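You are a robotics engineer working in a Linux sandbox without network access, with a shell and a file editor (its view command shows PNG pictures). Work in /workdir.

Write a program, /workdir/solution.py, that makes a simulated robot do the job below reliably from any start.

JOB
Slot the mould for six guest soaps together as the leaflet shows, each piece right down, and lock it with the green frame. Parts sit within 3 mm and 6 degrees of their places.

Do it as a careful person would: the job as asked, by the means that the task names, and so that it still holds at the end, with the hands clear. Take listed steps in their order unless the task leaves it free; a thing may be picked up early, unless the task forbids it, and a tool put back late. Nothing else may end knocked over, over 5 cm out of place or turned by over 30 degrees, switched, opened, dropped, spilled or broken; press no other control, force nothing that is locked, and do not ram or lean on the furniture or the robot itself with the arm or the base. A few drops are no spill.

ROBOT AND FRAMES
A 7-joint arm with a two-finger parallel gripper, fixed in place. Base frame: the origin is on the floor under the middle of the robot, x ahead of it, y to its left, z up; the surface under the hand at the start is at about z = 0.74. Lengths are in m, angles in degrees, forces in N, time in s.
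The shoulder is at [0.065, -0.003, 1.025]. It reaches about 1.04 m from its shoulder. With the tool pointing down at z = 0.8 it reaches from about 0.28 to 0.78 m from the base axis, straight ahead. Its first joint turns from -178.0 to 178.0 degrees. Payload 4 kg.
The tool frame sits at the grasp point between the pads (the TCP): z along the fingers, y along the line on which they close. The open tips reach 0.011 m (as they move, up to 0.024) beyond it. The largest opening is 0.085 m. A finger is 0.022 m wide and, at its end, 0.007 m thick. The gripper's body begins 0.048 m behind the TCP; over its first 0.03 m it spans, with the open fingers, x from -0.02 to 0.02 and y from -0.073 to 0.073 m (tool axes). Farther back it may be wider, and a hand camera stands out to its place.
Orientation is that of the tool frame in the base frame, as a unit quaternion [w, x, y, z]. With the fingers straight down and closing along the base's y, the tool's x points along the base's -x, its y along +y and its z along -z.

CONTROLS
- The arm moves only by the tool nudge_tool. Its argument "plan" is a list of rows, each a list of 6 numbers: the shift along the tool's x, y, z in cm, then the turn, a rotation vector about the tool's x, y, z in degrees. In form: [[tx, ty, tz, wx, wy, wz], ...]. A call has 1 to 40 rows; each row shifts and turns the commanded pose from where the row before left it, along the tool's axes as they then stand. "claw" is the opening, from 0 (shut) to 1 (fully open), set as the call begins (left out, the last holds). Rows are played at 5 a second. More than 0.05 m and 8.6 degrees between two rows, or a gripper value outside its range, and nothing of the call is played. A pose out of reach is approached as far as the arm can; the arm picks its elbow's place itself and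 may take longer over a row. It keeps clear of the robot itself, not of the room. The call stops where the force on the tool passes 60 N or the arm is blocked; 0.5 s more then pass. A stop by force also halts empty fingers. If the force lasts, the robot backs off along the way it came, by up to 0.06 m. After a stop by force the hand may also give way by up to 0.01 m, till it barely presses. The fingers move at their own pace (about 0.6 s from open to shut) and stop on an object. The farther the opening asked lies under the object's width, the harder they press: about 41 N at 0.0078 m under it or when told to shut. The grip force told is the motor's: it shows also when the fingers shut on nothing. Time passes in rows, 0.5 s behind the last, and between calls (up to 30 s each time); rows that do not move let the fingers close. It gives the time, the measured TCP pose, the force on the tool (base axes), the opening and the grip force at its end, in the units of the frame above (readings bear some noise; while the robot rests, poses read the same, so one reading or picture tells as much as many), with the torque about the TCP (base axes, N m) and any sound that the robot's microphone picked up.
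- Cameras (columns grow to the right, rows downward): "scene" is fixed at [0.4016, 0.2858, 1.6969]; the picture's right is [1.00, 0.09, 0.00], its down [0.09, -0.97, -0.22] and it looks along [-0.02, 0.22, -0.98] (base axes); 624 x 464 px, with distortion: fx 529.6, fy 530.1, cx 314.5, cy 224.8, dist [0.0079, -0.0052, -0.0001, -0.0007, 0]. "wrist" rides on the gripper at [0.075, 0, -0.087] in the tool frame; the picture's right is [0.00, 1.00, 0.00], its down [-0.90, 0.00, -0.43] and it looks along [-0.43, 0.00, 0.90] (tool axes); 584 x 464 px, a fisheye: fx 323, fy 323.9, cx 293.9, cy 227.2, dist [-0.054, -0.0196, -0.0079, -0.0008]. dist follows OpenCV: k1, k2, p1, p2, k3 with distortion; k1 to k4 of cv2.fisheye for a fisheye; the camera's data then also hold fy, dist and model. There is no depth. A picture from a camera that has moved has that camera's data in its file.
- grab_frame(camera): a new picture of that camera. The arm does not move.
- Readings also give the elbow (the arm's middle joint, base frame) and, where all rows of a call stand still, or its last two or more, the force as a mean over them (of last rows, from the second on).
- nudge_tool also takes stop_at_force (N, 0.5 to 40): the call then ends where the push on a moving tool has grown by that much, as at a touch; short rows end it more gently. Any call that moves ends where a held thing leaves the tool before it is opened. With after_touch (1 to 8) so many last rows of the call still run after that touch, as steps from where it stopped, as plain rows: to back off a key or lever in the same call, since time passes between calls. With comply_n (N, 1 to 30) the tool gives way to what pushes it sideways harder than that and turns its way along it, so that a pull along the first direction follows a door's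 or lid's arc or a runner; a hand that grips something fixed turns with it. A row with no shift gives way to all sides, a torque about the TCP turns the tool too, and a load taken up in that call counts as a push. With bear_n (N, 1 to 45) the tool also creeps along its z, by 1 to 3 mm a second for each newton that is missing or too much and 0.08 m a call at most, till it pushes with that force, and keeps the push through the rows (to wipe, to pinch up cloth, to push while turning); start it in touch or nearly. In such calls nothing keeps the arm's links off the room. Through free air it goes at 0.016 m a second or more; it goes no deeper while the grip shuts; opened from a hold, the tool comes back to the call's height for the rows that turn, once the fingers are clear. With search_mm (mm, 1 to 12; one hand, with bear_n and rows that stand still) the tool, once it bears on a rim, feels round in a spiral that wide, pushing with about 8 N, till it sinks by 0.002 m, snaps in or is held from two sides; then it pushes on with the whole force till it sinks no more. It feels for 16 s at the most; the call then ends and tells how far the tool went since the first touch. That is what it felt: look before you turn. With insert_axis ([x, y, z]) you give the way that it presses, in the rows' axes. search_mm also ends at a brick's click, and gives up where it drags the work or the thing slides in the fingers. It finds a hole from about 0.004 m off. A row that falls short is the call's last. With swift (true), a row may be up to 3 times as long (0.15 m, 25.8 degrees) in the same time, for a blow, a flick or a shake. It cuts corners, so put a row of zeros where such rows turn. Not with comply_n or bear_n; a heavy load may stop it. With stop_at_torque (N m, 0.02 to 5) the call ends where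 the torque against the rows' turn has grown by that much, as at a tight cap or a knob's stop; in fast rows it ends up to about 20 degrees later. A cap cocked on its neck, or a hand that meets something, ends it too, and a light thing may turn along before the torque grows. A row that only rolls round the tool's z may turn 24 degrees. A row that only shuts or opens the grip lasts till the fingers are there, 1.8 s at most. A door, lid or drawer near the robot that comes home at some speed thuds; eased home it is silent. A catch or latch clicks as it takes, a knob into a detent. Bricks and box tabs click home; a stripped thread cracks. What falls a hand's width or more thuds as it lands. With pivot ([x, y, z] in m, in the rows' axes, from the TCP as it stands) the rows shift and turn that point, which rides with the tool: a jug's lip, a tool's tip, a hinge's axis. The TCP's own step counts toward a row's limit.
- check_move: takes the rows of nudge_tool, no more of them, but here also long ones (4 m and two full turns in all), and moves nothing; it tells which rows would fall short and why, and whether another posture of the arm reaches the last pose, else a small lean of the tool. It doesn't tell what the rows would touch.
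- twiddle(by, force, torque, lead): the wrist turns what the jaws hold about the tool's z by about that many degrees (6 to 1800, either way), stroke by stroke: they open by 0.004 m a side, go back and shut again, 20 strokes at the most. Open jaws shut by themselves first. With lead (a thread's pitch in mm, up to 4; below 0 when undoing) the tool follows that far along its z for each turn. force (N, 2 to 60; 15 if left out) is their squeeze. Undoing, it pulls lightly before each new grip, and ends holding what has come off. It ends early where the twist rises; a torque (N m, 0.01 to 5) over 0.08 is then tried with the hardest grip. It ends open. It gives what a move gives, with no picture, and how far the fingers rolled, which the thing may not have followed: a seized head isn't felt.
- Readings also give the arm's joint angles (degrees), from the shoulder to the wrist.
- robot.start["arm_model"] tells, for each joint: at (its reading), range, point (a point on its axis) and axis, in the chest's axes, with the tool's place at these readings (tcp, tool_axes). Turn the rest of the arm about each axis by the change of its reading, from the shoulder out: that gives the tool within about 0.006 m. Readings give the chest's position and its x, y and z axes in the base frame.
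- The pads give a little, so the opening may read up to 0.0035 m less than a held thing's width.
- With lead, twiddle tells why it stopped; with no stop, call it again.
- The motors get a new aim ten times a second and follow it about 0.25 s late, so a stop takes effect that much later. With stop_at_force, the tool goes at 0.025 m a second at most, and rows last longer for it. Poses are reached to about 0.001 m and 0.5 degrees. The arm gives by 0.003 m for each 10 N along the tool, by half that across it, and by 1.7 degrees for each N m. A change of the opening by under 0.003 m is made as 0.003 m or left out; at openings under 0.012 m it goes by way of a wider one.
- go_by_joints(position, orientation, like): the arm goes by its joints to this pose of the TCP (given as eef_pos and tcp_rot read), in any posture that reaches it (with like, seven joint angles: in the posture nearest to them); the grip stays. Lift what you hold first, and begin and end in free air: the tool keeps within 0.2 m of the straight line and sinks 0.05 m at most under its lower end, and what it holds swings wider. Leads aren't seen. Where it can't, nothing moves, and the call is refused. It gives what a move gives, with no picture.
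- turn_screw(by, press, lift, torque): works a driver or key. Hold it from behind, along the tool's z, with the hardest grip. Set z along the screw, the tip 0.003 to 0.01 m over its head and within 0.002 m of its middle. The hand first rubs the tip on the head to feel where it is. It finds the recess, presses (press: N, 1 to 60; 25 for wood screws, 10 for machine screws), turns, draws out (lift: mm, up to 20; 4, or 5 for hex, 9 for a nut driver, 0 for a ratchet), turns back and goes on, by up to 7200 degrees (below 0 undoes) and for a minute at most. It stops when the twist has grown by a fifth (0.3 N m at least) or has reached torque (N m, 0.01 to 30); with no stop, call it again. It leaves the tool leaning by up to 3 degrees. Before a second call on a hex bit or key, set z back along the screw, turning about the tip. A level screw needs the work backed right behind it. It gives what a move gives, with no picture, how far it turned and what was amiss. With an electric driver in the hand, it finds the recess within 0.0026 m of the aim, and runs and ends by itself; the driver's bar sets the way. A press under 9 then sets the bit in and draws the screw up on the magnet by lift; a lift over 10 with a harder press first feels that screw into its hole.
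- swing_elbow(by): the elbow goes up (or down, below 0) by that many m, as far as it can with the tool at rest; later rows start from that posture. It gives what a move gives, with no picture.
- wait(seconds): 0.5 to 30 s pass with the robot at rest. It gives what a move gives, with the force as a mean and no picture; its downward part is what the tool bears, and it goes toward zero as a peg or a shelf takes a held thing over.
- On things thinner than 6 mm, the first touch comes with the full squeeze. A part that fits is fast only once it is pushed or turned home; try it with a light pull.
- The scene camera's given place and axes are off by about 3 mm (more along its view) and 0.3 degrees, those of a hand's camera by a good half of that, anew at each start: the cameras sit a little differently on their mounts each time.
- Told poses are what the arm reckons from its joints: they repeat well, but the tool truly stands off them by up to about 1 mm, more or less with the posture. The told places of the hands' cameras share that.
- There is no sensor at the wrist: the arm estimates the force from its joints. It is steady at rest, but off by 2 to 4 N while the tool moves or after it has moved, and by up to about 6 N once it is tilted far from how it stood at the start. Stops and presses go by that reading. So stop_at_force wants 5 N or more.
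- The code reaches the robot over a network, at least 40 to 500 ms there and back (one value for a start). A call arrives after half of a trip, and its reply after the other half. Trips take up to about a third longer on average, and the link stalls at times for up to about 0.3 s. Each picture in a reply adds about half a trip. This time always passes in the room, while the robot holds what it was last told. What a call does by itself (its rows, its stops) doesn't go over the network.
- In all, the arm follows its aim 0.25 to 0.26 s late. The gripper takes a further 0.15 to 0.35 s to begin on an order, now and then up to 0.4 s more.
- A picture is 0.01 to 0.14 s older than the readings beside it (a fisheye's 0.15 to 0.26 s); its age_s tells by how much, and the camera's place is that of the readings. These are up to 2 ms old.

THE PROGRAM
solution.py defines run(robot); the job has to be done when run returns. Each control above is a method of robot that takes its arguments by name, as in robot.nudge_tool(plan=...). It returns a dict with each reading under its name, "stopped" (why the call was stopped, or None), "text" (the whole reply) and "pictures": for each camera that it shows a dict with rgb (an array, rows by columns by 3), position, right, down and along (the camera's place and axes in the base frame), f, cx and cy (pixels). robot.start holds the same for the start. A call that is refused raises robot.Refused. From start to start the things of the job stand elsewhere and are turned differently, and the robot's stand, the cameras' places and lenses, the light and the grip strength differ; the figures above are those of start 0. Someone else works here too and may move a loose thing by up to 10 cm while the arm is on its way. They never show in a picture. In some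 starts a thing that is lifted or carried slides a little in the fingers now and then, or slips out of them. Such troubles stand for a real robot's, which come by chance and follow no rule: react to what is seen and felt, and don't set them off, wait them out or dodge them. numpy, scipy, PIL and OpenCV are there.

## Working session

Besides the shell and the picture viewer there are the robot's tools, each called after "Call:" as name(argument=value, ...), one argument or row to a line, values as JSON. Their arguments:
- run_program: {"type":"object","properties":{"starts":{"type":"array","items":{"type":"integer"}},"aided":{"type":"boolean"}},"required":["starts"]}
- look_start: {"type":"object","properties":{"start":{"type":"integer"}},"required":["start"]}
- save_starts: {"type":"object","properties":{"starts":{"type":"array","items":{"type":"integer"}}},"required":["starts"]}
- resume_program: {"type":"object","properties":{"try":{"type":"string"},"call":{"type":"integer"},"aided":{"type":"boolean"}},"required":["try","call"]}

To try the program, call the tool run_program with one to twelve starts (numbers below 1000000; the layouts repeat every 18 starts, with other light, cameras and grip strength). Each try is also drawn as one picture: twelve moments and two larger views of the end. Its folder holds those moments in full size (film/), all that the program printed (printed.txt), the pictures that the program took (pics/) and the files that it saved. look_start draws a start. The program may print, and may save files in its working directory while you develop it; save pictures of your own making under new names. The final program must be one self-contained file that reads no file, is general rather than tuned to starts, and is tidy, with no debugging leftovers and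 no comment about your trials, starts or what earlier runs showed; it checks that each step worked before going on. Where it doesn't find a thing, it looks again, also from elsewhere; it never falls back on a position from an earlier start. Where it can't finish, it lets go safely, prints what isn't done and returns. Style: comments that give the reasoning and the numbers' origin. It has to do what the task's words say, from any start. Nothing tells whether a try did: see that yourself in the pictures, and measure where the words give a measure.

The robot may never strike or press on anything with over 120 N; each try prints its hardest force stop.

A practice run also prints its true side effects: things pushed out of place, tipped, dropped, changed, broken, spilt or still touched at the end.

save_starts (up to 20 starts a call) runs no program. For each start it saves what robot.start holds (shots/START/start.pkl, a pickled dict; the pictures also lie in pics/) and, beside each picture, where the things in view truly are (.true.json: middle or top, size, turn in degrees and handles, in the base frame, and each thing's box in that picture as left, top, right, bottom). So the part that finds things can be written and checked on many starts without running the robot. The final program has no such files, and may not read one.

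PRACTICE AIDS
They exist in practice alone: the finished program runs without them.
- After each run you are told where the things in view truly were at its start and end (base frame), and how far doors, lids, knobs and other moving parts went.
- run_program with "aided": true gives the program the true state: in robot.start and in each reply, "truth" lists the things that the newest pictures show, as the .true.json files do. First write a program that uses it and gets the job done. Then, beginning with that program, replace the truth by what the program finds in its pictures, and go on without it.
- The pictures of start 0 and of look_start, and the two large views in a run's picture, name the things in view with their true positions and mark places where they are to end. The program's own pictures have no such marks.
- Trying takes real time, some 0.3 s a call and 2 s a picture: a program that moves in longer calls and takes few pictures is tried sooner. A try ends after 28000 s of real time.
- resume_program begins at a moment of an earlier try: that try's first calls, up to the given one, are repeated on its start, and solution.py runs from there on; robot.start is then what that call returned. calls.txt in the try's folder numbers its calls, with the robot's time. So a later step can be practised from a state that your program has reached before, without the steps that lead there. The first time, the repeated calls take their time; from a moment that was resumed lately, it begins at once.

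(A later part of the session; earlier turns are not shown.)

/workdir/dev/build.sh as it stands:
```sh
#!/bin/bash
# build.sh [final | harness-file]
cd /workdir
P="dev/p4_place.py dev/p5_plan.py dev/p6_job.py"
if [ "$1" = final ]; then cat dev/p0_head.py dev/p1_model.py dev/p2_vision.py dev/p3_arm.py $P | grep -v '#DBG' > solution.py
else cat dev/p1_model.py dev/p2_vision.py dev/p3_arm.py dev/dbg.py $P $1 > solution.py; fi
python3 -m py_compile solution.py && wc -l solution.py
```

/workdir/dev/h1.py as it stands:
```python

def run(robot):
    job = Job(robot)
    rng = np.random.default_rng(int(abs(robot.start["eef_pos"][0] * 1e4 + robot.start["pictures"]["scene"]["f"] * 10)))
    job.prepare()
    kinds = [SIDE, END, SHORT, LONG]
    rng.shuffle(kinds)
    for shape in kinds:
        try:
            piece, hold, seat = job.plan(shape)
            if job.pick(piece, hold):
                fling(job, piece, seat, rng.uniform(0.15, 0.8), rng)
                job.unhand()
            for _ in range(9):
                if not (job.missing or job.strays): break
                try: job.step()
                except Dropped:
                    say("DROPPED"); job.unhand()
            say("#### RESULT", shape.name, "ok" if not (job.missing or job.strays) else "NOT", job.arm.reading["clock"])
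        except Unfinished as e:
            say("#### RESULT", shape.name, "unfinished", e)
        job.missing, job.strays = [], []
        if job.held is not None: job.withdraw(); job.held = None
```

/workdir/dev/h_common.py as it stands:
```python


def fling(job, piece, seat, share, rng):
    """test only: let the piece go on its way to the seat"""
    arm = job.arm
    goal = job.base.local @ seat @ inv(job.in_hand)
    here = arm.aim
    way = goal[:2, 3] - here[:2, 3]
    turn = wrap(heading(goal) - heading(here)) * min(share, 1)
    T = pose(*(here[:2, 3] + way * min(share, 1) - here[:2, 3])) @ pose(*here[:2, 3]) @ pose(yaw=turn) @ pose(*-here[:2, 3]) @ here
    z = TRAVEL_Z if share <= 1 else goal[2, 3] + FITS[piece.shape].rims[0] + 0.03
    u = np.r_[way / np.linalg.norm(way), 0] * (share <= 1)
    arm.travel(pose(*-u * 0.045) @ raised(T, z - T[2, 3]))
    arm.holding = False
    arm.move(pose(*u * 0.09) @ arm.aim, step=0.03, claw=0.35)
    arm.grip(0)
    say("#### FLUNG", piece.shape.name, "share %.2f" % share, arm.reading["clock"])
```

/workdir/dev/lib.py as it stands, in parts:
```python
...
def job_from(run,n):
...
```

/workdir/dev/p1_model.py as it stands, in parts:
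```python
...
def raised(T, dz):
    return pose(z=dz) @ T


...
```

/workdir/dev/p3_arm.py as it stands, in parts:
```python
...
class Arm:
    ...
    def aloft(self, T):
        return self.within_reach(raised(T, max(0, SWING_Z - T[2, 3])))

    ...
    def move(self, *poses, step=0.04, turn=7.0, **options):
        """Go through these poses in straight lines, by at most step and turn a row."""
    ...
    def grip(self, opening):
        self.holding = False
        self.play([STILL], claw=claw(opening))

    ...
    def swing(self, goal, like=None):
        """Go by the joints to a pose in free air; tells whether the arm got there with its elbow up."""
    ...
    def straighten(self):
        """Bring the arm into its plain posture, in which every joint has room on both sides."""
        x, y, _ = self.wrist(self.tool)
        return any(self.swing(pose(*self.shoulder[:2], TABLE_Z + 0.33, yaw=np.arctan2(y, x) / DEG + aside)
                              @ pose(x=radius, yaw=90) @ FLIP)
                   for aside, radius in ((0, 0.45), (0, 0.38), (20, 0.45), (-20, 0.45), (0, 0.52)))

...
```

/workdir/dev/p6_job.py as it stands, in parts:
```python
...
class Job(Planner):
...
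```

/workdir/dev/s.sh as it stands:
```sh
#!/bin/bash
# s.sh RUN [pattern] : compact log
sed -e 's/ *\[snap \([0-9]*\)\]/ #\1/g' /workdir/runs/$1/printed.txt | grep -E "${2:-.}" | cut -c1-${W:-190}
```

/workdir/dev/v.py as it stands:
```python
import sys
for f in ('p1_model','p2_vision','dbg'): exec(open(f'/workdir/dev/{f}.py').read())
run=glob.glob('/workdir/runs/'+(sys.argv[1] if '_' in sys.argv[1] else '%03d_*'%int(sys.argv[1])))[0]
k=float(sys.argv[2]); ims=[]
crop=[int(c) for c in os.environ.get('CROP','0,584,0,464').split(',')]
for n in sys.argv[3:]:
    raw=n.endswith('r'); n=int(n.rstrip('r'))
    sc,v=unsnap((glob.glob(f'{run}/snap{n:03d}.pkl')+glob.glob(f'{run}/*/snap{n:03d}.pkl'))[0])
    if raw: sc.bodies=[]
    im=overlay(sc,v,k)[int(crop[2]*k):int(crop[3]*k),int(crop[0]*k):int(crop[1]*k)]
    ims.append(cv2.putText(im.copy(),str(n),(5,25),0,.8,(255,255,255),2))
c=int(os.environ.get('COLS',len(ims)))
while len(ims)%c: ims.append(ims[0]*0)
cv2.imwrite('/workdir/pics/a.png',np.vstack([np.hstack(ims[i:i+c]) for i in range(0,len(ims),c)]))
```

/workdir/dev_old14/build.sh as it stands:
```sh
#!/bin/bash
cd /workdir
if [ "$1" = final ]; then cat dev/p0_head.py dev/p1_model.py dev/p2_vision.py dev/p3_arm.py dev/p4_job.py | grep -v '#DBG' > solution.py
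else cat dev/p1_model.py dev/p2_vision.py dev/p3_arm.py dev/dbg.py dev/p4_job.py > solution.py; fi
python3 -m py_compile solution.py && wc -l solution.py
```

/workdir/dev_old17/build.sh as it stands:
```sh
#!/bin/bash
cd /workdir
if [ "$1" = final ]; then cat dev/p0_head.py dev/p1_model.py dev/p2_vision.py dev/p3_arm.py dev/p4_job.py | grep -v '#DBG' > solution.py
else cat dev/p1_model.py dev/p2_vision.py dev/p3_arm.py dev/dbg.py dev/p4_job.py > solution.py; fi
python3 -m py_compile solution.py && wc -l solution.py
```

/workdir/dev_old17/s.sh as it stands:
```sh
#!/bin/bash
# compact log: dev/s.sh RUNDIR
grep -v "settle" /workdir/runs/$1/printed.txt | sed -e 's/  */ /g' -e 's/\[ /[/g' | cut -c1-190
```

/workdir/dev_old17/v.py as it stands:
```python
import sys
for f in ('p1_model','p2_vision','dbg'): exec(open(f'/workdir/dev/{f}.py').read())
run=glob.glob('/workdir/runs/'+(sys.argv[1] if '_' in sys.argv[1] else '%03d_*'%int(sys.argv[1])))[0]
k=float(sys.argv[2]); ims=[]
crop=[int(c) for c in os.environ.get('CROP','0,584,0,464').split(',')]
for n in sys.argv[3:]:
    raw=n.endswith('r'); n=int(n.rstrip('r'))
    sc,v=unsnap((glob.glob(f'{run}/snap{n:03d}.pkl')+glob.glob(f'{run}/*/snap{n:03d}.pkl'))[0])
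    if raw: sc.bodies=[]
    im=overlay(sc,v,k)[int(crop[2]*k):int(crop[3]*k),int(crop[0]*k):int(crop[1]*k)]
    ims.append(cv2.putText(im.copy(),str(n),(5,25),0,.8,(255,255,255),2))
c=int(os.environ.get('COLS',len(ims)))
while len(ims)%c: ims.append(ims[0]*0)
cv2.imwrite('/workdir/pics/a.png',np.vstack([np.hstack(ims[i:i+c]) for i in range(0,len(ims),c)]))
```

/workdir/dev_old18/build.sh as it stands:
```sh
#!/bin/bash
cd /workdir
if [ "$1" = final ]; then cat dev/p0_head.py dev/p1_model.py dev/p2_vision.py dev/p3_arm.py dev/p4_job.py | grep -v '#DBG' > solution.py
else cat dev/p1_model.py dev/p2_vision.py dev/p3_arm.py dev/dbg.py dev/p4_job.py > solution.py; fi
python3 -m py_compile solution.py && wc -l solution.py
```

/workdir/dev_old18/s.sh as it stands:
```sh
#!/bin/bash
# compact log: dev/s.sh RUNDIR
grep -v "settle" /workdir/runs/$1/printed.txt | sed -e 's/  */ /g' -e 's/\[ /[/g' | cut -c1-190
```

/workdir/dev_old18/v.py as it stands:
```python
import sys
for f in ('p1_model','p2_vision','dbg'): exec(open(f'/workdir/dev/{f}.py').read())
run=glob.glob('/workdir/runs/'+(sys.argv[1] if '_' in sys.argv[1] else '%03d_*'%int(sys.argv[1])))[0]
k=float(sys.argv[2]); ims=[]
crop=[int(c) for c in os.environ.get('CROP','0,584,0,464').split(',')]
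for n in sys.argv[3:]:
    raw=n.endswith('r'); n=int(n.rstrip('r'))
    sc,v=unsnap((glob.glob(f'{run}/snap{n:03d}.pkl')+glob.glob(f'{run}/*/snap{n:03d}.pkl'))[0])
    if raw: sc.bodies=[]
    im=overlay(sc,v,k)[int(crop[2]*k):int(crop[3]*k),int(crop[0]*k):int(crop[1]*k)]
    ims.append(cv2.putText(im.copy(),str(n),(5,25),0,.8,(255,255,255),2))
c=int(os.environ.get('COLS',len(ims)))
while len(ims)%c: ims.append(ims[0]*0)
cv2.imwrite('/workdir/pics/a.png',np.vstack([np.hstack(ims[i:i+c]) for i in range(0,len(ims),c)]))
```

View /workdir/pics/b.png

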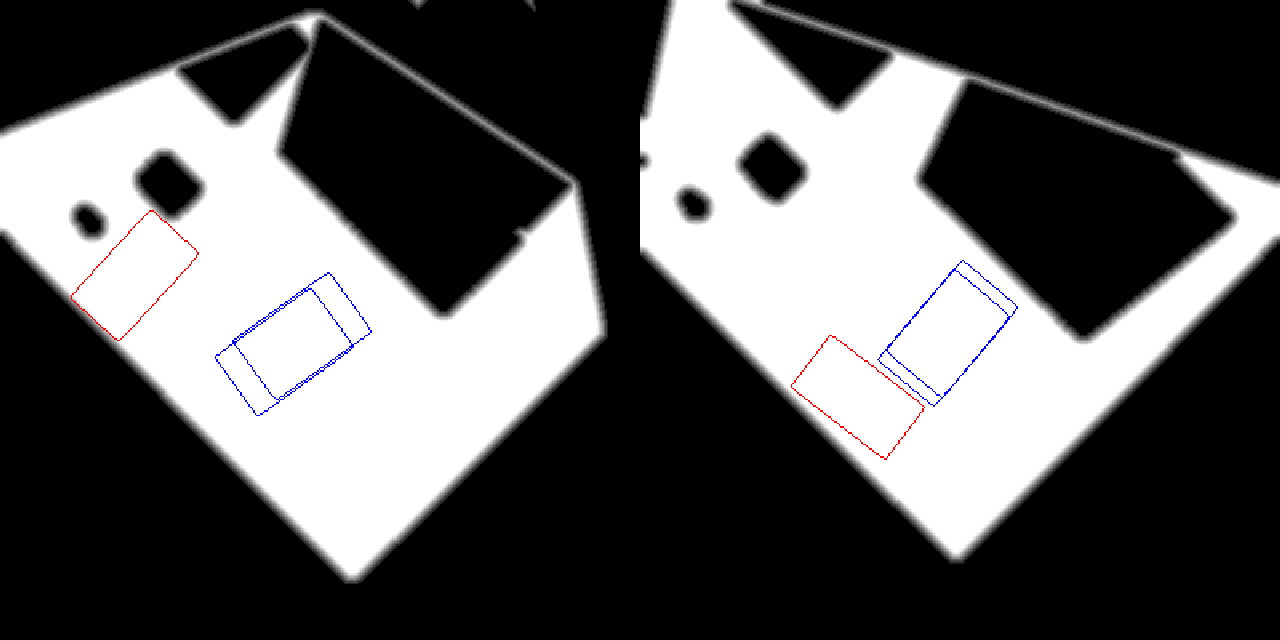

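```bash
cd /workdir; sed -i 's/range(9)/range(11)/' dev/h1.py; cat dev/h_common.py dev/h1.py > /tmp/h.py; dev/build.sh /tmp/h.py
```

```text
2001 solution.py
```

Call:
run_program(
  starts=[2,6],
  aided=true,
)

```text
start 2: the program ran to its end; ended at 886 s after 434 calls; force stops 0; side effects: none; picture: runs/022_start2/film.png
truly, at the start (base frame, m): mould base middle [0.395, 0.421, 0.748], turned -57.0 degrees; mould side middle [0.147, 0.546, 0.773], turned -135.0 degrees; mould side middle [0.178, 0.514, 0.773], turned -135.0 degrees; mould end middle [0.414, 0.192, 0.769], turned -45.0 degrees; mould end middle [0.501, 0.279, 0.769], turned -45.0 degrees; short divider middle [0.447, 0.16, 0.769], turned -45.0 degrees; short divider middle [0.533, 0.246, 0.769], turned -45.0 degrees; long divider middle [0.211, 0.482, 0.77], turned 45.0 degrees; clamping frame middle [0.265, 0.27, 0.757], turned -38.0 degrees
truly, at the end (base frame, m): mould base middle [0.395, 0.421, 0.748], turned -57.0 degrees; mould side middle [0.147, 0.546, 0.773], turned -135.0 degrees; mould side middle [0.179, 0.515, 0.773], turned -135.0 degrees; mould end middle [0.414, 0.193, 0.769], turned -45.0 degrees; mould end middle [0.501, 0.28, 0.769], turned 135.0 degrees; short divider middle [0.447, 0.16, 0.769], turned -45.0 degrees; short divider middle [0.534, 0.246, 0.769], turned -45.0 degrees; long divider middle [0.212, 0.483, 0.77], turned -135.0 degrees; clamping frame middle [0.265, 0.27, 0.757], turned -38.0 degrees; scrap tray middle [0.092, 0.7, 0.751], turned -45.0 degrees; new wick middle [-0.057, 0.636, 0.756], turned -45.0 degrees; leaflet middle [0.637, 0.516, 0.873], turned -49.0 degrees
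 2.  2.8 2.  2.8 3.  2.9 2.8 3.4 3.4]
RESCUE long divider opening 26 cost 0.0 tilt 3 to [0.211, 0.481, 0.746] up 1.00 clock 810.6
   swung [ 70.  27.   0.  79.  -3.  72. -25.] [69.0, 27.4, -1.8, 79.3, -2.1, 71.8, -25.5] 819.9 None
   before grasp 0.18 [ 0.04 -0.87 -0.07  0.13  0.01 -0.15]
      [snap 92]    at grasp [-0.87 -0.34 -0.37 -0.06  0.18  0.3 ] [1.4, -0.2, 0.9]
      [snap 93]    width 0.0040 [2.1, -0.8, 0.1]
   lifted True width 0.0040
      [snap 94]    swung [ 73.  29.   0.  77.   0.  74. -28.] [71.9, 28.7, -1.0, 76.9, 0.5, 74.4, -28.0] 839.3 None
   held 0.75 0.74 [ 0.08  0.02 -0.22  0.   -0.01  0.17] w 0.0040 T:[-1.8 -0.3 -6.6] tilt 0 
      [snap 95]    stopped: stopped in row 7: the force on the tool changed by as much as was aske [0.0, -1.0, 0.2] [] [71.5, 42.8, -1.5, 93.1, 1.6, 44.1, -28.4]
   set down 0 0 [ 0.7  -0.   -7.62 -0.04  0.1  -0.25] 7.6 [0.0, -1.0, 0.2]
   stopped: stopped in row 7: the force on the tool changed by as much as was aske [0.2, -0.2, 0.3] [] [71.5, 42.8, -1.5, 93.1, 1.5, 44.1, -28.8]
   set down 0.8 0 [ 0.49 -0.45 -7.82 -0.04  0.1   0.22] 7.8 [0.2, -0.2, 0.3]
   stopped: stopped in row 5: the force on the tool changed by as much as was aske [-0.3, -1.1, 0.0] [] [71.6, 42.8, -1.6, 93.1, 1.7, 44.1, -28.6]
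   set down -0.8 0 [-0.29  0.09 -7.52 -0.11 -0.05 -0.14] 7.5 [-0.3, -1.1, 0.0]
   stopped: stopped in row 6: the force on the tool changed by as much as was aske [1.0, -0.8, 1.0] [] [71.4, 42.8, -1.8, 93.0, 1.8, 44.1, -28.3]
   set down 0 0.6 [ 0.56  0.   -7.62 -0.11 -0.05  0.09] 7.6 [1.0, -0.8, 1.0]
   stopped: stopped in row 6: the force on the tool changed by as much as was aske [0.3, -2.0, 2.1] [] [71.6, 42.7, -1.5, 93.3, 1.6, 44.0, -29.3]
   set down 0 -0.6 [-0.36  0.07 -7.52 -0.04  0.1  -0.02] 7.5 [0.3, -2.0, 2.1]
   stopped: stopped in row 6: the force on the tool changed by as much as was aske [-0.1, -0.5, 0.7] [] [71.4, 42.8, -1.7, 93.2, 1.7, 44.1, -28.8]
   set down 1.6 0 [-0.36 -0.97 -7.62 -0.11 -0.05 -0.04] 7.6 [-0.1, -0.5, 0.7]
   stopped: stopped in row 6: the force on the tool changed by as much as was aske [0.5, -0.6, -1.0] [] [71.7, 42.9, -1.6, 92.9, 1.9, 44.3, -29.2]
   set down -1.6 0 [-0.15  0.89 -7.22 -0.26  0.01  0.01] 7.2 [0.5, -0.6, -1.0]
LOSE long divider
   make out long divider [0.92 0.72 0.92 0.72] at [0.212, 0.483, 0.769] low 5.2 x^ -0.00 y^ -0.00 z^ 1.00 T:[0.6 0.1 1.2] tilt 0
      [snap 96]       [snap 97]       [snap 98] RECOVERED long divider stock
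#### RESULT long divider ok 885.6

start 6: the program crashed; ended at 841 s after 405 calls; force stops 0; side effects: none; picture: runs/022_start6/film.png
truly, at the start (base frame, m): mould base middle [0.563, 0.363, 0.748], turned -30.0 degrees; mould side middle [0.289, 0.475, 0.773], turned -135.0 degrees; mould side middle [0.32, 0.444, 0.773], turned -135.0 degrees; mould end middle [0.556, 0.122, 0.769], turned -45.0 degrees; mould end middle [0.642, 0.208, 0.769], turned -45.0 degrees; short divider middle [0.588, 0.089, 0.769], turned -45.0 degrees; short divider middle [0.675, 0.176, 0.769], turned -45.0 degrees; long divider middle [0.353, 0.411, 0.77], turned 45.0 degrees; clamping frame middle [0.428, 0.239, 0.757], turned -48.0 degrees
truly, at the end (base frame, m): mould base middle [0.563, 0.363, 0.748], turned -30.0 degrees; mould side middle [0.289, 0.475, 0.773], turned -135.0 degrees; mould side middle [0.456, 0.392, 0.762], turned -168.0 degrees; mould end middle [0.556, 0.122, 0.769], turned -45.0 degrees; mould end middle [0.643, 0.209, 0.769], turned 135.0 degrees; short divider middle [0.589, 0.09, 0.769], turned -45.0 degrees; short divider middle [0.674, 0.178, 0.769], turned 135.0 degrees; long divider middle [0.351, 0.413, 0.769], turned 45.0 degrees; clamping frame middle [0.428, 0.239, 0.757], turned -48.0 degrees; leaflet middle [0.66, 0.598, 0.873], turned -39.0 degrees; scrap tray middle [0.233, 0.629, 0.751], turned -45.0 degrees
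ch, approached as far as the arm can: row 3 (row 3: joint 6, 7 at its end (1 is at the shoulder); short by 0.002 m and 6.0 degrees)'] [74.0, 81.8, 116.4, 68.6, 87.3, -117.3, -175.4]
   make out side [0.15 0.06 0.15 0.09] at [0.472, 0.417, 0.863] low 90.9 x^ -0.04 y^ -0.10 z^ 0.99 T:[ -17.3  -10.4 -103.4] tilt 90
      [snap 83]       [snap 84]       [snap 85]    patches [0.47 0.42] [[0.523, 0.405], [0.448, 0.403], [0.38, 0.394], [0.437, 0.375]]
   make out side [0.2  0.27 0.21 0.2  0.99 0.29 0.29 0.55] at [0.456, 0.392, 0.762] low 15.2 x^ 0.00 y^ -1.00 z^ -0.01 T:[0.1 0.3 0.5] tilt 90
      [snap 86]       [snap 87]       [snap 88] Traceback (most recent call last):
  File "<frozen runpy>", line 203, in _run_module_as_main
  File "<frozen runpy>", line 88, in _run_code
  File "solution.py", line 1994, in run
    try: job.step()
         ~~~~~~~~^^
  File "solution.py", line 1909, in step
    self.recover(self.missing[0])
    ~~~~~~~~~~~~^^^^^^^^^^^^^^^^^
  File "solution.py", line 1187, in recover
    piece.local = next((place for place in lifts if self.clear(piece.shape, place, self.others(piece), -0.4 * MM)),
                  ~~~~^^^^^^^^^^^^^^^^^^^^^^^^^^^^^^^^^^^^^^^^^^^^^^^^^^^^^^^^^^^^^^^^^^^^^^^^^^^^^^^^^^^^^^^^^^^^^
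                       lifts[0])
                       ^^^^^^^^^
  File "solution.py", line 1187, in <genexpr>
    piece.local = next((place for place in lifts if self.clear(piece.shape, place, self.others(piece), -0.4 * MM)),
                                                    ~~~~~~~~~~^^^^^^^^^^^^^^^^^^^^^^^^^^^^^^^^^^^^^^^^^^^^^^^^^^^
  File "solution.py", line 971, in clear
    return not any(clash(shape, place, other.shape, other.world(), margin) for other in others)
               ~~~^^^^^^^^^^^^^^^^^^^^^^^^^^^^^^^^^^^^^^^^^^^^^^^^^^^^^^^^^^^^^^^^^^^^^^^^^^^^^
  File "solution.py", line 971, in <genexpr>
    return not any(clash(shape, place, other.shape, other.world(), margin) for other in others)
                                                    ~~~~~~~~~~~^^
  File "solution.py", line 222, in world
    return self.parent.world(tool) @ self.local
           ~~~~~~~~~~~~~~~~~^^^^^^
  File "solution.py", line 221, in world
    return tool @ self.local
           ~~~~~^~~~~~~~~~~~
ValueError: matmul: Input operand 0 does not have enough dimensions (has 0, gufunc core with signature (n?,k),(k,m?)->(n?,m?) requires 1)
```

```bash
cd /workdir; for r in 022_start2 022_start6; do echo $r; W=170 dev/s.sh $r '####|RESCUE|SLIDE|at press|slid|RECOV|DROP|reach|refused|set down 0 0 |lifted|before grasp|held' | grep -v '^   stopped: stopped in row .: the force'; done
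```

```text
022_start2
#### FLUNG end share 0.54 87.5
 #12 #13 #14 RECOVERED end stray
RESCUE end opening 30 cost 2.9 tilt 15 to [0.5, 0.279, 0.746] up 1.00 clock 103.9
   before grasp 0.71 [-0.26 -0.11 -0.18  0.24  0.02 -0.18]
   lifted True width 0.0080
   held 0.72 0.72 [-0.04 -0.18  0.03 -0.01 -0.33  0.34] w 0.0080 T:[-0.3  1.1 -0.2] tilt 0 
 #18    set down 0 0 [ 0.25  0.01 -0.34 -0.14 -0.02  0.1 ] 0.3 [0.3, -1.1, 3.3]
 #19 #20 #21 RECOVERED end stock
#### RESULT end ok 186.1
#### FLUNG short divider share 0.55 204.3
 #26 #27 #28 RECOVERED short divider stray
RESCUE short divider opening 61 cost -2.8 tilt 1 to [0.45, 0.229, 0.795] up 0.00 clock 220.4
   before grasp 0.89 [ 0.07 -0.6  -0.03  0.21 -0.12  0.2 ]
   lifted True width 0.0468
   set down 0 0 [ 0.02 -0.76 -2.14 -0.1  -0.32  0.19] 2.1 [0.0, -0.6, -0.8]
 #32 #33 #34 RECOVERED short divider stray
RESCUE short divider opening 30 cost 4.4 tilt 61 to [0.533, 0.246, 0.746] up 1.00 clock 299.8
   before grasp 0.77 [-0.01  0.2   0.08 -0.1  -0.05 -0.15]
   lifted True width 0.0040
   held 0.52 0.75 [ 0.49  0.04  4.29 -0.   -0.62  0.21] w 0.0040 T:[-0.9  0.3 -0.7] tilt 0 SLID
   set down 0 0 [-0.21 -0.36 -1.59  0.1   0.04  0.11] 1.6 [0.4, -0.6, 0.3]
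 #39 #40 #41 RECOVERED short divider stock
#### RESULT short divider ok 366.6
#### FLUNG side share 0.68 387.0
 #46 #47 #48 RECOVERED side stray
RESCUE side opening 69 cost -2.8 tilt 0 to [0.447, 0.234, 0.797] up 0.00 clock 401.0
   before grasp 0.98 [ 0.14 -0.01  0.35 -0.25  0.01 -0.14]
   lifted True width 0.0552
   set down 0 0 [ 0.6   0.11 -1.62  0.29 -0.14  0.12] 1.6 [1.2, -1.6, 1.0]
 #52 #53 #54 RECOVERED side stray
RESCUE side opening 30 cost 4.4 tilt 60 to [0.18, 0.513, 0.746] up 1.00 clock 480.5
   before grasp 0.74 [-0.12 -0.29 -0.03  0.02 -0.05 -0.01]
   lifted True width 0.0080
   held 0.09 0.09 [-0.05 -0.66  0.    0.   -0.08  0.39] w 0.0080 T:[ -0.7  -2.  -16.9] tilt 1 
   set down 0 0 [ -0.26   0.78 -17.67   0.08   0.33   0.34] 17.7 [0.7, -1.0, -0.1]
 #62 #63 #64 RECOVERED side stray
RESCUE side opening 26 cost 0.0 tilt 4 to [0.18, 0.513, 0.746] up 1.00 clock 554.0
   before grasp 0.90 [ 1.52 -0.38  0.41 -0.66 -0.19 -0.65]
   lifted True width 0.0128
   held 0.75 0.81 [-0.34 -0.01  3.17  0.01 -0.28  0.12] w 0.0128 T:[-0.7 -0.7 -0.1] tilt 2 SLID
   set down 0 0 [-0.34  0.03 -3.1   0.03 -0.03  0.07] 3.1 [0.2, -0.3, 1.8]
 #69 #70 #71 RECOVERED side stock
#### RESULT side ok 620.0
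#### FLUNG long divider share 0.38 641.2
 #76 #77 #78 RECOVERED long divider stray
RESCUE long divider opening 61 cost -2.8 tilt 1 to [0.493, 0.218, 0.795] up -0.00 clock 656.1
   before grasp 0.91 [ 0.13 -0.99 -0.04  0.1   0.03 -0.08]
   lifted True width 0.0472
   set down 0 0 [-0.01 -0.72 -1.27 -0.09  0.39  0.35] 1.3 [0.5, -0.3, 3.1]
 #82 #83 #84 RECOVERED long divider stray
RESCUE long divider opening 30 cost 3.0 tilt 60 to [0.211, 0.481, 0.746] up 1.00 clock 729.5
   before grasp 0.76 [-0.44  0.8   0.44  0.62 -0.   -0.21]
   lifted True width 0.0040
   held 0.51 0.81 [-0.18 -0.04  3.31 -0.    1.33  0.18] w 0.0040 T:[-0.   0.4 -3. ] tilt 1 SLID
   set down 0 0 [ 0.42 -0.55 -6.92 -0.12  0.41 -0.02] 6.9 [1.6, -1.0, -0.1]
 #89 #90 #91 RECOVERED long divider stray
RESCUE long divider opening 26 cost 0.0 tilt 3 to [0.211, 0.481, 0.746] up 1.00 clock 810.6
   before grasp 0.18 [ 0.04 -0.87 -0.07  0.13  0.01 -0.15]
   lifted True width 0.0040
   held 0.75 0.74 [ 0.08  0.02 -0.22  0.   -0.01  0.17] w 0.0040 T:[-1.8 -0.3 -6.6] tilt 0 
   set down 0 0 [ 0.7  -0.   -7.62 -0.04  0.1  -0.25] 7.6 [0.0, -1.0, 0.2]
 #96 #97 #98 RECOVERED long divider stock
#### RESULT long divider ok 885.6
022_start6
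#### FLUNG long divider share 0.72 82.1
 #12 #13 #14 RECOVERED long divider stray
RESCUE long divider opening 61 cost -2.8 tilt 2 to [0.613, 0.148, 0.795] up -0.00 clock 97.2
   before grasp 0.98 [-0.63  0.21 -0.22  0.14 -0.   -0.07]
   lifted True width 0.0467
   set down 0 0 [ 0.76 -0.66 -1.29  0.09  0.02  0.04] 1.3 [-1.8, -1.2, 3.9]
 #18 #19 #20 RECOVERED long divider stray
RESCUE long divider opening 30 cost 4.4 tilt 61 to [0.353, 0.411, 0.746] up 1.00 clock 166.6
   before grasp 0.98 [ 0.23 -0.97  0.1  -1.05 -0.36  0.01]
   lifted True width 0.0041
   held 0.48 0.98 [ 0.03 -0.17  6.26 -0.    2.26  0.05] w 0.0041 T:[-0.5  0.4 -0.3] tilt 2 SLID
 #24    set down 0 0 [ 0.52 -0.36 -1.04  0.01  0.16  0.04] 1.0 [-0.3, -0.7, 3.4]
 #25 #26 #27 RECOVERED long divider stock
#### RESULT long divider ok 226.9
#### FLUNG short divider share 0.39 245.5
 #32 #33 #34 RECOVERED short divider stray
RESCUE short divider opening 61 cost -0.4 tilt 14 to [0.581, 0.106, 0.795] up -0.00 clock 262.6
   before grasp 0.87 [-0.37 -0.48  0.18  0.12  0.01 -0.16]
   lifted True width 0.0473
   set down 0 0 [ 0.05 -0.28 -1.1   0.02 -0.02 -0.02] 1.1 [-1.1, -0.4, 4.3]
 #38 #39 #40 RECOVERED short divider stray
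RESCUE short divider opening 30 cost 3.0 tilt 60 to [0.675, 0.176, 0.746] up 1.00 clock 331.9
   before grasp 0.89 [0.22 0.14 1.02 0.07 0.17 0.02]
   lifted True width 0.0041
   held 0.87 0.84 [-0.07  0.    3.05 -0.01  0.1  -0.04] w 0.0041 T:[-0.9 -0.1 -0.9] tilt 0 SLID
 #44    set down 0 0 [-0.25 -0.4  -1.18  0.04 -0.    0.18] 1.2 [-0.2, 0.8, 2.7]
 #45 #46 #47 RECOVERED short divider stock
#### RESULT short divider ok 400.2
#### FLUNG end share 0.64 417.9
 #52 #53 #54 RECOVERED end stray
RESCUE end opening 61 cost -4.4 tilt 10 to [0.702, 0.146, 0.752] up 0.00 clock 469.3
   before grasp 0.63 [ 0.14  0.91 -0.4  -0.08 -0.05 -0.47]
   lifted True width 0.0467
   set down 0 0 [ 1.05  0.34 -1.02 -0.2   0.    0.07] 1.3 [-1.2, -1.6, 3.3]
 #58 #59 #60 RECOVERED end stray
RESCUE end opening 54 cost -1.4 tilt 2 to [0.541, 0.101, 0.797] up 0.00 clock 527.0
   before grasp 0.56 [-0.78  0.05 -0.3   0.21  0.22 -0.55]
   lifted True width 0.0473
   set down 0 0 [ 0.49  0.2  -2.57 -0.11 -0.11 -0.12] 2.6 [-0.8, -0.4, 1.5]
 #64 #65 #66 RECOVERED end stray
RESCUE end opening 61 cost -1.8 tilt 0 to [0.594, 0.114, 0.797] up -0.00 clock 610.1
   before grasp 0.96 [-0.06 -0.17 -0.08 -0.14  0.1   0.06]
   lifted True width 0.0467
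   set down 0 0 [ 0.13  0.11 -0.36 -0.07  0.18  0.05] 0.4 [-0.7, 0.5, 2.6]
 #70 #71 #72 RECOVERED end stray
RESCUE end opening 61 cost -2.8 tilt 0 to [0.582, 0.123, 0.797] up -0.00 clock 680.5
   before grasp 0.94 [ 0.07  0.2   0.05  0.04 -0.    0.02]
   lifted True width 0.0473
   set down 0 0 [ 0.11  0.58 -0.58  0.03 -0.12 -0.19] 0.6 [-0.2, 0.1, 2.6]
 #76 #77 #78 RECOVERED end stray
RESCUE end opening 30 cost 3.0 tilt 60 to [0.642, 0.209, 0.746] up 1.00 clock 761.5
   before grasp 0.94 [ 0.55 -0.25  0.07 -0.57 -0.24 -0.3 ]
   lifted True width 0.0081
 #81    swing refused [19.71 46.27  0.   44.86 -0.   88.87 25.29]
   swing refused [-19.03  19.21   0.    78.59  -0.    82.2   90.  ]
   swing refused [-19.03   9.76   0.    91.24   0.    78.99  90.  ]
   swing refused [ 0.97 19.21  0.   78.59  0.   82.2  90.  ]
   swing refused [-39.03  19.21   0.    78.59  -0.    82.2   90.  ]
   swing refused [-19.03  29.28   0.    62.97   0.    87.75  90.  ]
#### RESULT end unfinished a end could not be carried back
   swing refused [19.71 46.27  0.   44.86 -0.   88.87 25.29]
   swing refused [-19.01  19.21   0.    78.59   0.    82.2   90.  ]
   swing refused [-19.01   9.76   0.    91.24  -0.    78.99  90.  ]
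   swing refused [ 0.99 19.21  0.   78.59 -0.   82.2  90.  ]
   swing refused [-39.01  19.21   0.    78.59  -0.    82.2   90.  ]
   swing refused [-19.01  29.28   0.    62.97  -0.    87.75  90.  ]
#### FLUNG side share 0.40 827.9
   stopped:  [-0.7, -1.5, -0.7] ['out of reach, approached as far as the arm can: row 3 (row 3: joint 6, 7 at its end (1 is at the shoulder); short by 0.002 m and 6.0 deg
```

```bash
cd /workdir; W=230 dev/s.sh 022_start6 | sed -n '/FLUNG end/,/FLUNG side/p' | grep -v "^   stopped: stopped in row .: the force\|patches\|settle" | cut -c1-210 | tail -52 | grep -v "^ *grasps \[\]"; COLS=4 python3 dev/v.py 022_start2 0.8 88 92 95 95r
```

```text
   grasps [-1.8 -0.4 -0.4  0.  -0.4  0.   1.   1.   1.4  1.   1.   1.4  2.4  2.4]
   shelves [ 7.54  8.94  8.94 10.34 10.34 10.34 10.34 11.54 14.34 14.34 15.84 15.84]
RESCUE end opening 61 cost -1.8 tilt 0 to [0.594, 0.114, 0.797] up -0.00 clock 610.1
   swung [ 9. 27.  0. 79.  0. 74. 11.] [8.5, 27.5, -1.2, 78.8, 0.7, 73.6, 11.0] 626.2 None
   before grasp 0.96 [-0.06 -0.17 -0.08 -0.14  0.1   0.06]
 #67    at grasp [-0.35  0.04 -0.1   0.13 -0.16  0.1 ] [-0.1, -0.8, 0.4]
 #68    width 0.0467 [0.0, -0.8, 0.2]
   lifted True width 0.0467
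 #69    swung [ 11.  31.   0.  72.   0.  76. 115.] [9.4, 31.4, -2.5, 72.4, 1.4, 76.1, 114.4] 650.8 None
   set down 0 0 [ 0.13  0.11 -0.36 -0.07  0.18  0.05] 0.4 [-0.7, 0.5, 2.6]
LOSE end
   make out end [0.92 0.92 0.92 0.92] at [0.575, 0.101, 0.798] low 53.6 x^ -0.00 y^ -1.00 z^ 0.00 T:[-0.1  0.5  0.1] tilt 90
 #70 #71 #72 RECOVERED end stray
   grasps [-2.8 -2.8 -1.4 -1.4 -1.8 -1.8 -1.4 -1.4 -1.4 -1.4 -0.4 -0.4 -0.4  0.   0.  -0.4 -0.4 -0.4  0.   0. ]
   shelves [ 7.54  7.54  8.93  8.94 10.34 10.34 10.34 11.64 11.64 12.93 14.34 15.84]
RESCUE end opening 61 cost -2.8 tilt 0 to [0.582, 0.123, 0.797] up -0.00 clock 680.5
   swung [ 11.  31.   0.  72.  -0.  76. -65.] [11.8, 31.1, 1.8, 72.7, -1.1, 76.0, -63.6] 702.6 None
   before grasp 0.94 [ 0.07  0.2   0.05  0.04 -0.    0.02]
 #73    at grasp [-0.15  0.13 -0.33 -0.15 -0.26 -0.12] [-0.3, 0.2, 0.4]
 #74    width 0.0473 [0.0, 0.4, 0.5]
   lifted True width 0.0473
 #75    swung [ 12.  30.   0.  74.   0.  75. 128.] [11.4, 30.4, -0.5, 73.9, 0.6, 75.6, 127.2] 731.3 None
   set down 0 0 [ 0.11  0.58 -0.58  0.03 -0.12 -0.19] 0.6 [-0.2, 0.1, 2.6]
LOSE end
   make out end [0.96 0.96 0.96 0.96] at [0.567, 0.105, 0.797] low 52.6 x^ 0.01 y^ 1.00 z^ -0.00 T:[ 0.7  0.3 -0.2] tilt 90
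 #76 #77 #78 RECOVERED end stray
   grasps [3.  3.  7.  7.  8.5 8.5]
RESCUE end opening 30 cost 3.0 tilt 60 to [0.642, 0.209, 0.746] up 1.00 clock 761.5
   swung [-24.  22.   0. 124.  95. -57.  51.] [-25.9, 21.8, -1.9, 124.2, 95.7, -56.1, 50.2] 773.4 None
   before grasp 0.94 [ 0.55 -0.25  0.07 -0.57 -0.24 -0.3 ]
 #79    at grasp [ 0.   -0.09  0.12  0.07 -0.27  0.05] [1.2, -2.1, 0.6]
 #80    width 0.0081 [1.5, 0.0, 4.6]
   lifted True width 0.0081
 #81    swing refused [19.71 46.27  0.   44.86 -0.   88.87 25.29]
   swing refused [-19.03  19.21   0.    78.59  -0.    82.2   90.  ]
   swing refused [-19.03   9.76   0.    91.24   0.    78.99  90.  ]
   swing refused [ 0.97 19.21  0.   78.59  0.   82.2  90.  ]
   swing refused [-39.03  19.21   0.    78.59  -0.    82.2   90.  ]
   swing refused [-19.03  29.28   0.    62.97   0.    87.75  90.  ]
#### RESULT end unfinished a end could not be carried back
   swing refused [19.71 46.27  0.   44.86 -0.   88.87 25.29]
   swing refused [-19.01  19.21   0.    78.59   0.    82.2   90.  ]
   swing refused [-19.01   9.76   0.    91.24  -0.    78.99  90.  ]
   swing refused [ 0.99 19.21  0.   78.59 -0.   82.2  90.  ]
   swing refused [-39.01  19.21   0.    78.59  -0.    82.2   90.  ]
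   swing refused [-19.01  29.28   0.    62.97  -0.    87.75  90.  ]
   stopped: stopped in row 14: the force on the tool changed by as much as was ask [0.1, 0.5, 0.8] [] [41.7, 63.1, 52.0, 65.9, 132.5, -71.4, -127.4]
== side cost 0.7 clock 809.9
   spot side match 0.97 [ 0.19 -0.31  0.21 -0.47 -0.   -0.08] T:[-0.5  0.8 -0.6] tilt 0
 #82    width 0.0128 22.7 [0.3, -1.4, 0.7]
#### FLUNG side share 0.40 827.9
```

View /workdir/pics/a.png

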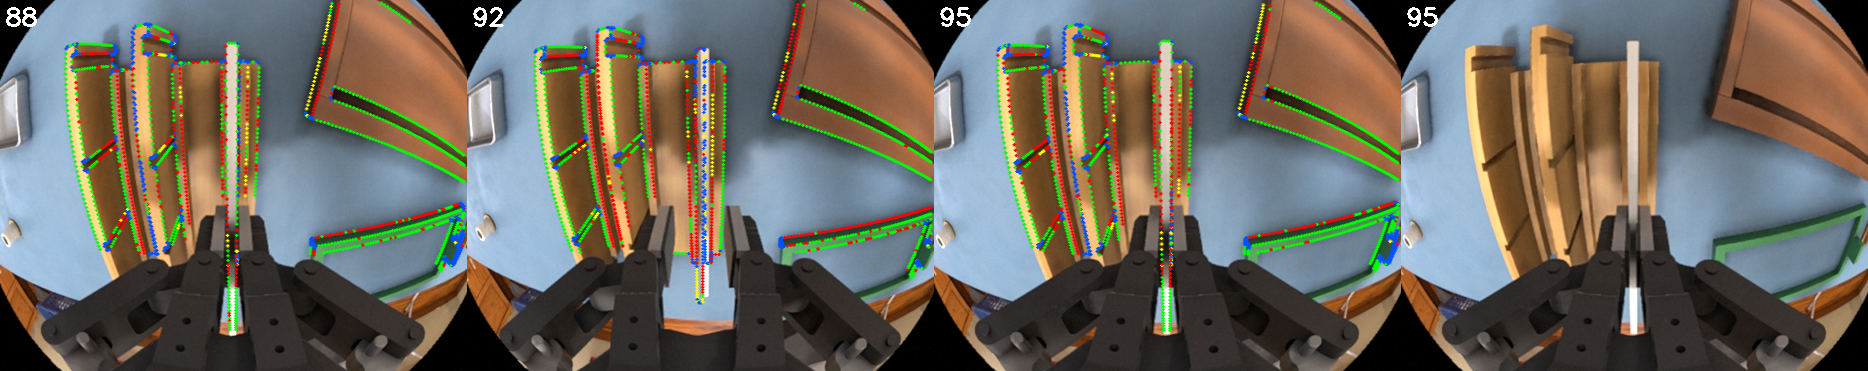

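```bash
cd /workdir; grep -h "swung" runs/020_*/printed.txt runs/022_*/printed.txt | sed 's/.*swung//' | awk -F'[][]' '{print $2}' | awk '$6<0 || $5>40 || $5<-40' ; python3 - <<'EOF'
exec(open('/workdir/dev/lib.py').read())
j,v=job_from('022_start6',81); T=v.tool
open('/tmp/h.py','w').write('''
def run(robot):
    job=Job(robot); arm=job.arm; T=np.array(%r)
    orig=robot.go_by_joints
    def gbj(**k):
        try: return orig(**k)
        except robot.Refused as e: print("REFUSED", e); raise
    robot.go_by_joints=gbj
    arm.straighten(); arm.grip(0)
    print(arm.swing(arm.aloft(T),T)); arm.move(raised(T,0.02)); print(arm.reading["joint angles"]); arm.move(arm.aloft(arm.aim)); print(arm.reading["joint angles"])
    print("straighten", arm.straighten())
    for dz in (0.05,0.05,0.05):
        arm.move(raised(arm.aim,dz)); print(arm.reading["joint angles"])
        if arm.straighten(): break
'''%T.tolist())
EOF
dev/build.sh /tmp/h.py
```

```text
 63.  44.   0.  80.  48.  96. -44.
 61.  44.   0.  80.  48.  96. -45.
  1.  58.   0.  49. -42. 118.  43.
 -2.  54.   0.  59. -43. 111.  44.
 70.  28.   0. 111.  63.  73. -48.
 45.  65.   0.  34.  51. 116. -28.
 -21.   16.    0.  135.   77.  -49. -123.
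-24.  22.   0. 124.  95. -57.  51.
1975 solution.py
```

Call:
run_program(
  starts=[6],
  aided=true,
)

```text
start 6: the program ran to its end; ended at 27 s after 8 calls; force stops 0; side effects: none; picture: runs/023_start6/film.png
truly, at the start (base frame, m): mould base middle [0.563, 0.363, 0.748], turned -30.0 degrees; mould side middle [0.289, 0.475, 0.773], turned -135.0 degrees; mould side middle [0.32, 0.444, 0.773], turned -135.0 degrees; mould end middle [0.556, 0.122, 0.769], turned -45.0 degrees; mould end middle [0.642, 0.208, 0.769], turned -45.0 degrees; short divider middle [0.588, 0.089, 0.769], turned -45.0 degrees; short divider middle [0.675, 0.176, 0.769], turned -45.0 degrees; long divider middle [0.353, 0.411, 0.77], turned 45.0 degrees; clamping frame middle [0.428, 0.239, 0.757], turned -48.0 degrees
truly, at the end (base frame, m): mould base middle [0.563, 0.363, 0.748], turned -30.0 degrees; mould side middle [0.289, 0.475, 0.773], turned -135.0 degrees; mould side middle [0.32, 0.444, 0.773], turned -135.0 degrees; mould end middle [0.556, 0.122, 0.769], turned -45.0 degrees; mould end middle [0.642, 0.208, 0.769], turned -45.0 degrees; short divider middle [0.588, 0.089, 0.769], turned -45.0 degrees; short divider middle [0.675, 0.176, 0.769], turned -45.0 degrees; long divider middle [0.353, 0.411, 0.77], turned 45.0 degrees; clamping frame middle [0.428, 0.239, 0.757], turned -48.0 degrees
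   swung [ 8. 19.  0. 79. -0. 82. 90.] [8.1, 19.1, 0.5, 78.7, -0.3, 82.1, 90.6] 3.7 None
   swung [-19.  22.   0. 122.  92. -53.  48.] [-19.6, 22.1, -0.7, 122.4, 92.6, -52.8, 48.0] 13.1 None
True
[-20.4, 41.4, -1.4, 126.9, 76.0, -55.4, 77.2]
[-21.3, 22.6, -2.4, 122.4, 92.9, -52.9, 48.5]
   swung [-19.  19.   0.  79.   0.  82.  90.] [-20.8, 19.3, -2.0, 78.6, 0.7, 82.2, 89.4] 24.3 None
straighten True
[-20.7, 18.8, -2.0, 70.1, 0.7, 91.1, 89.5]
   swung [-19.  19.   0.  79.   0.  82.  90.] [-20.9, 19.3, -2.2, 78.6, 0.8, 82.2, 89.3] 26.9 None
```

```bash
cd /workdir; awk '$2>770 && $2<812' runs/022_start6/calls.txt | tr '\n' ';'
```

```text
355 773.4 s go_by_joints;356 776.1 s nudge_tool;357 777.3 s wait;358 777.5 s grab_frame;359 778.7 s nudge_tool;360 781.6 s nudge_tool;361 782.8 s wait;362 783.0 s grab_frame;363 785.0 s nudge_tool;364 786.3 s nudge_tool;365 789.0 s nudge_tool;366 790.2 s wait;367 790.4 s grab_frame;368 792.2 s nudge_tool;369 794.4 s nudge_tool;370 801.9 s nudge_tool;371 805.4 s nudge_tool;372 806.7 s nudge_tool;373 808.2 s nudge_tool;374 809.9 s nudge_tool;
```

```bash
cd /workdir; ls; ls dev; wc -l dev/p*.py; cat dev/build.sh; ls runs | tail -20
```

```text
__pycache__
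dev
dev_old14
dev_old17
dev_old18
dev_old21
pics
runs
shots
solution.py
start0
ba.py
base_lib.py
build.sh
dbg.py
exp.py
geo.py
h1.py
h_common.py
lib.py
old_p4_job.py
p1_model.py
p2_vision.py
p3_arm.py
p4_place.py
p5_plan.py
p6_job.py
r.py
s.sh
t1.py
t10.py
t11.py
t12.py
t13.py
t14.py
t15.py
t16.py
t17.py
t18.py
t19.py
t2.py
t20.py
t21.py
t22.py
t23.py
t24.py
t3.py
t4.py
t5.py
t6.py
t7.py
t8.py
t9.py
v.py
   231 dev/p1_model.py
   409 dev/p2_vision.py
   230 dev/p3_arm.py
   276 dev/p4_place.py
   330 dev/p5_plan.py
   442 dev/p6_job.py
  1918 total
#!/bin/bash
# build.sh [final | harness-file]
cd /workdir
P="dev/p4_place.py dev/p5_plan.py dev/p6_job.py"
if [ "$1" = final ]; then cat dev/p0_head.py dev/p1_model.py dev/p2_vision.py dev/p3_arm.py $P | grep -v '#DBG' > solution.py
else cat dev/p1_model.py dev/p2_vision.py dev/p3_arm.py dev/dbg.py $P $1 > solution.py; fi
python3 -m py_compile solution.py && wc -l solution.py
015_start13
015_start4
016_start2
016_start4
016_start5
016_start6
017_start4
017_start5
018_start0
018_start1
018_start12
018_start8
019_start8
020_start2
020_start6
021_start26
021_start30
022_start2
022_start6
023_start6
```

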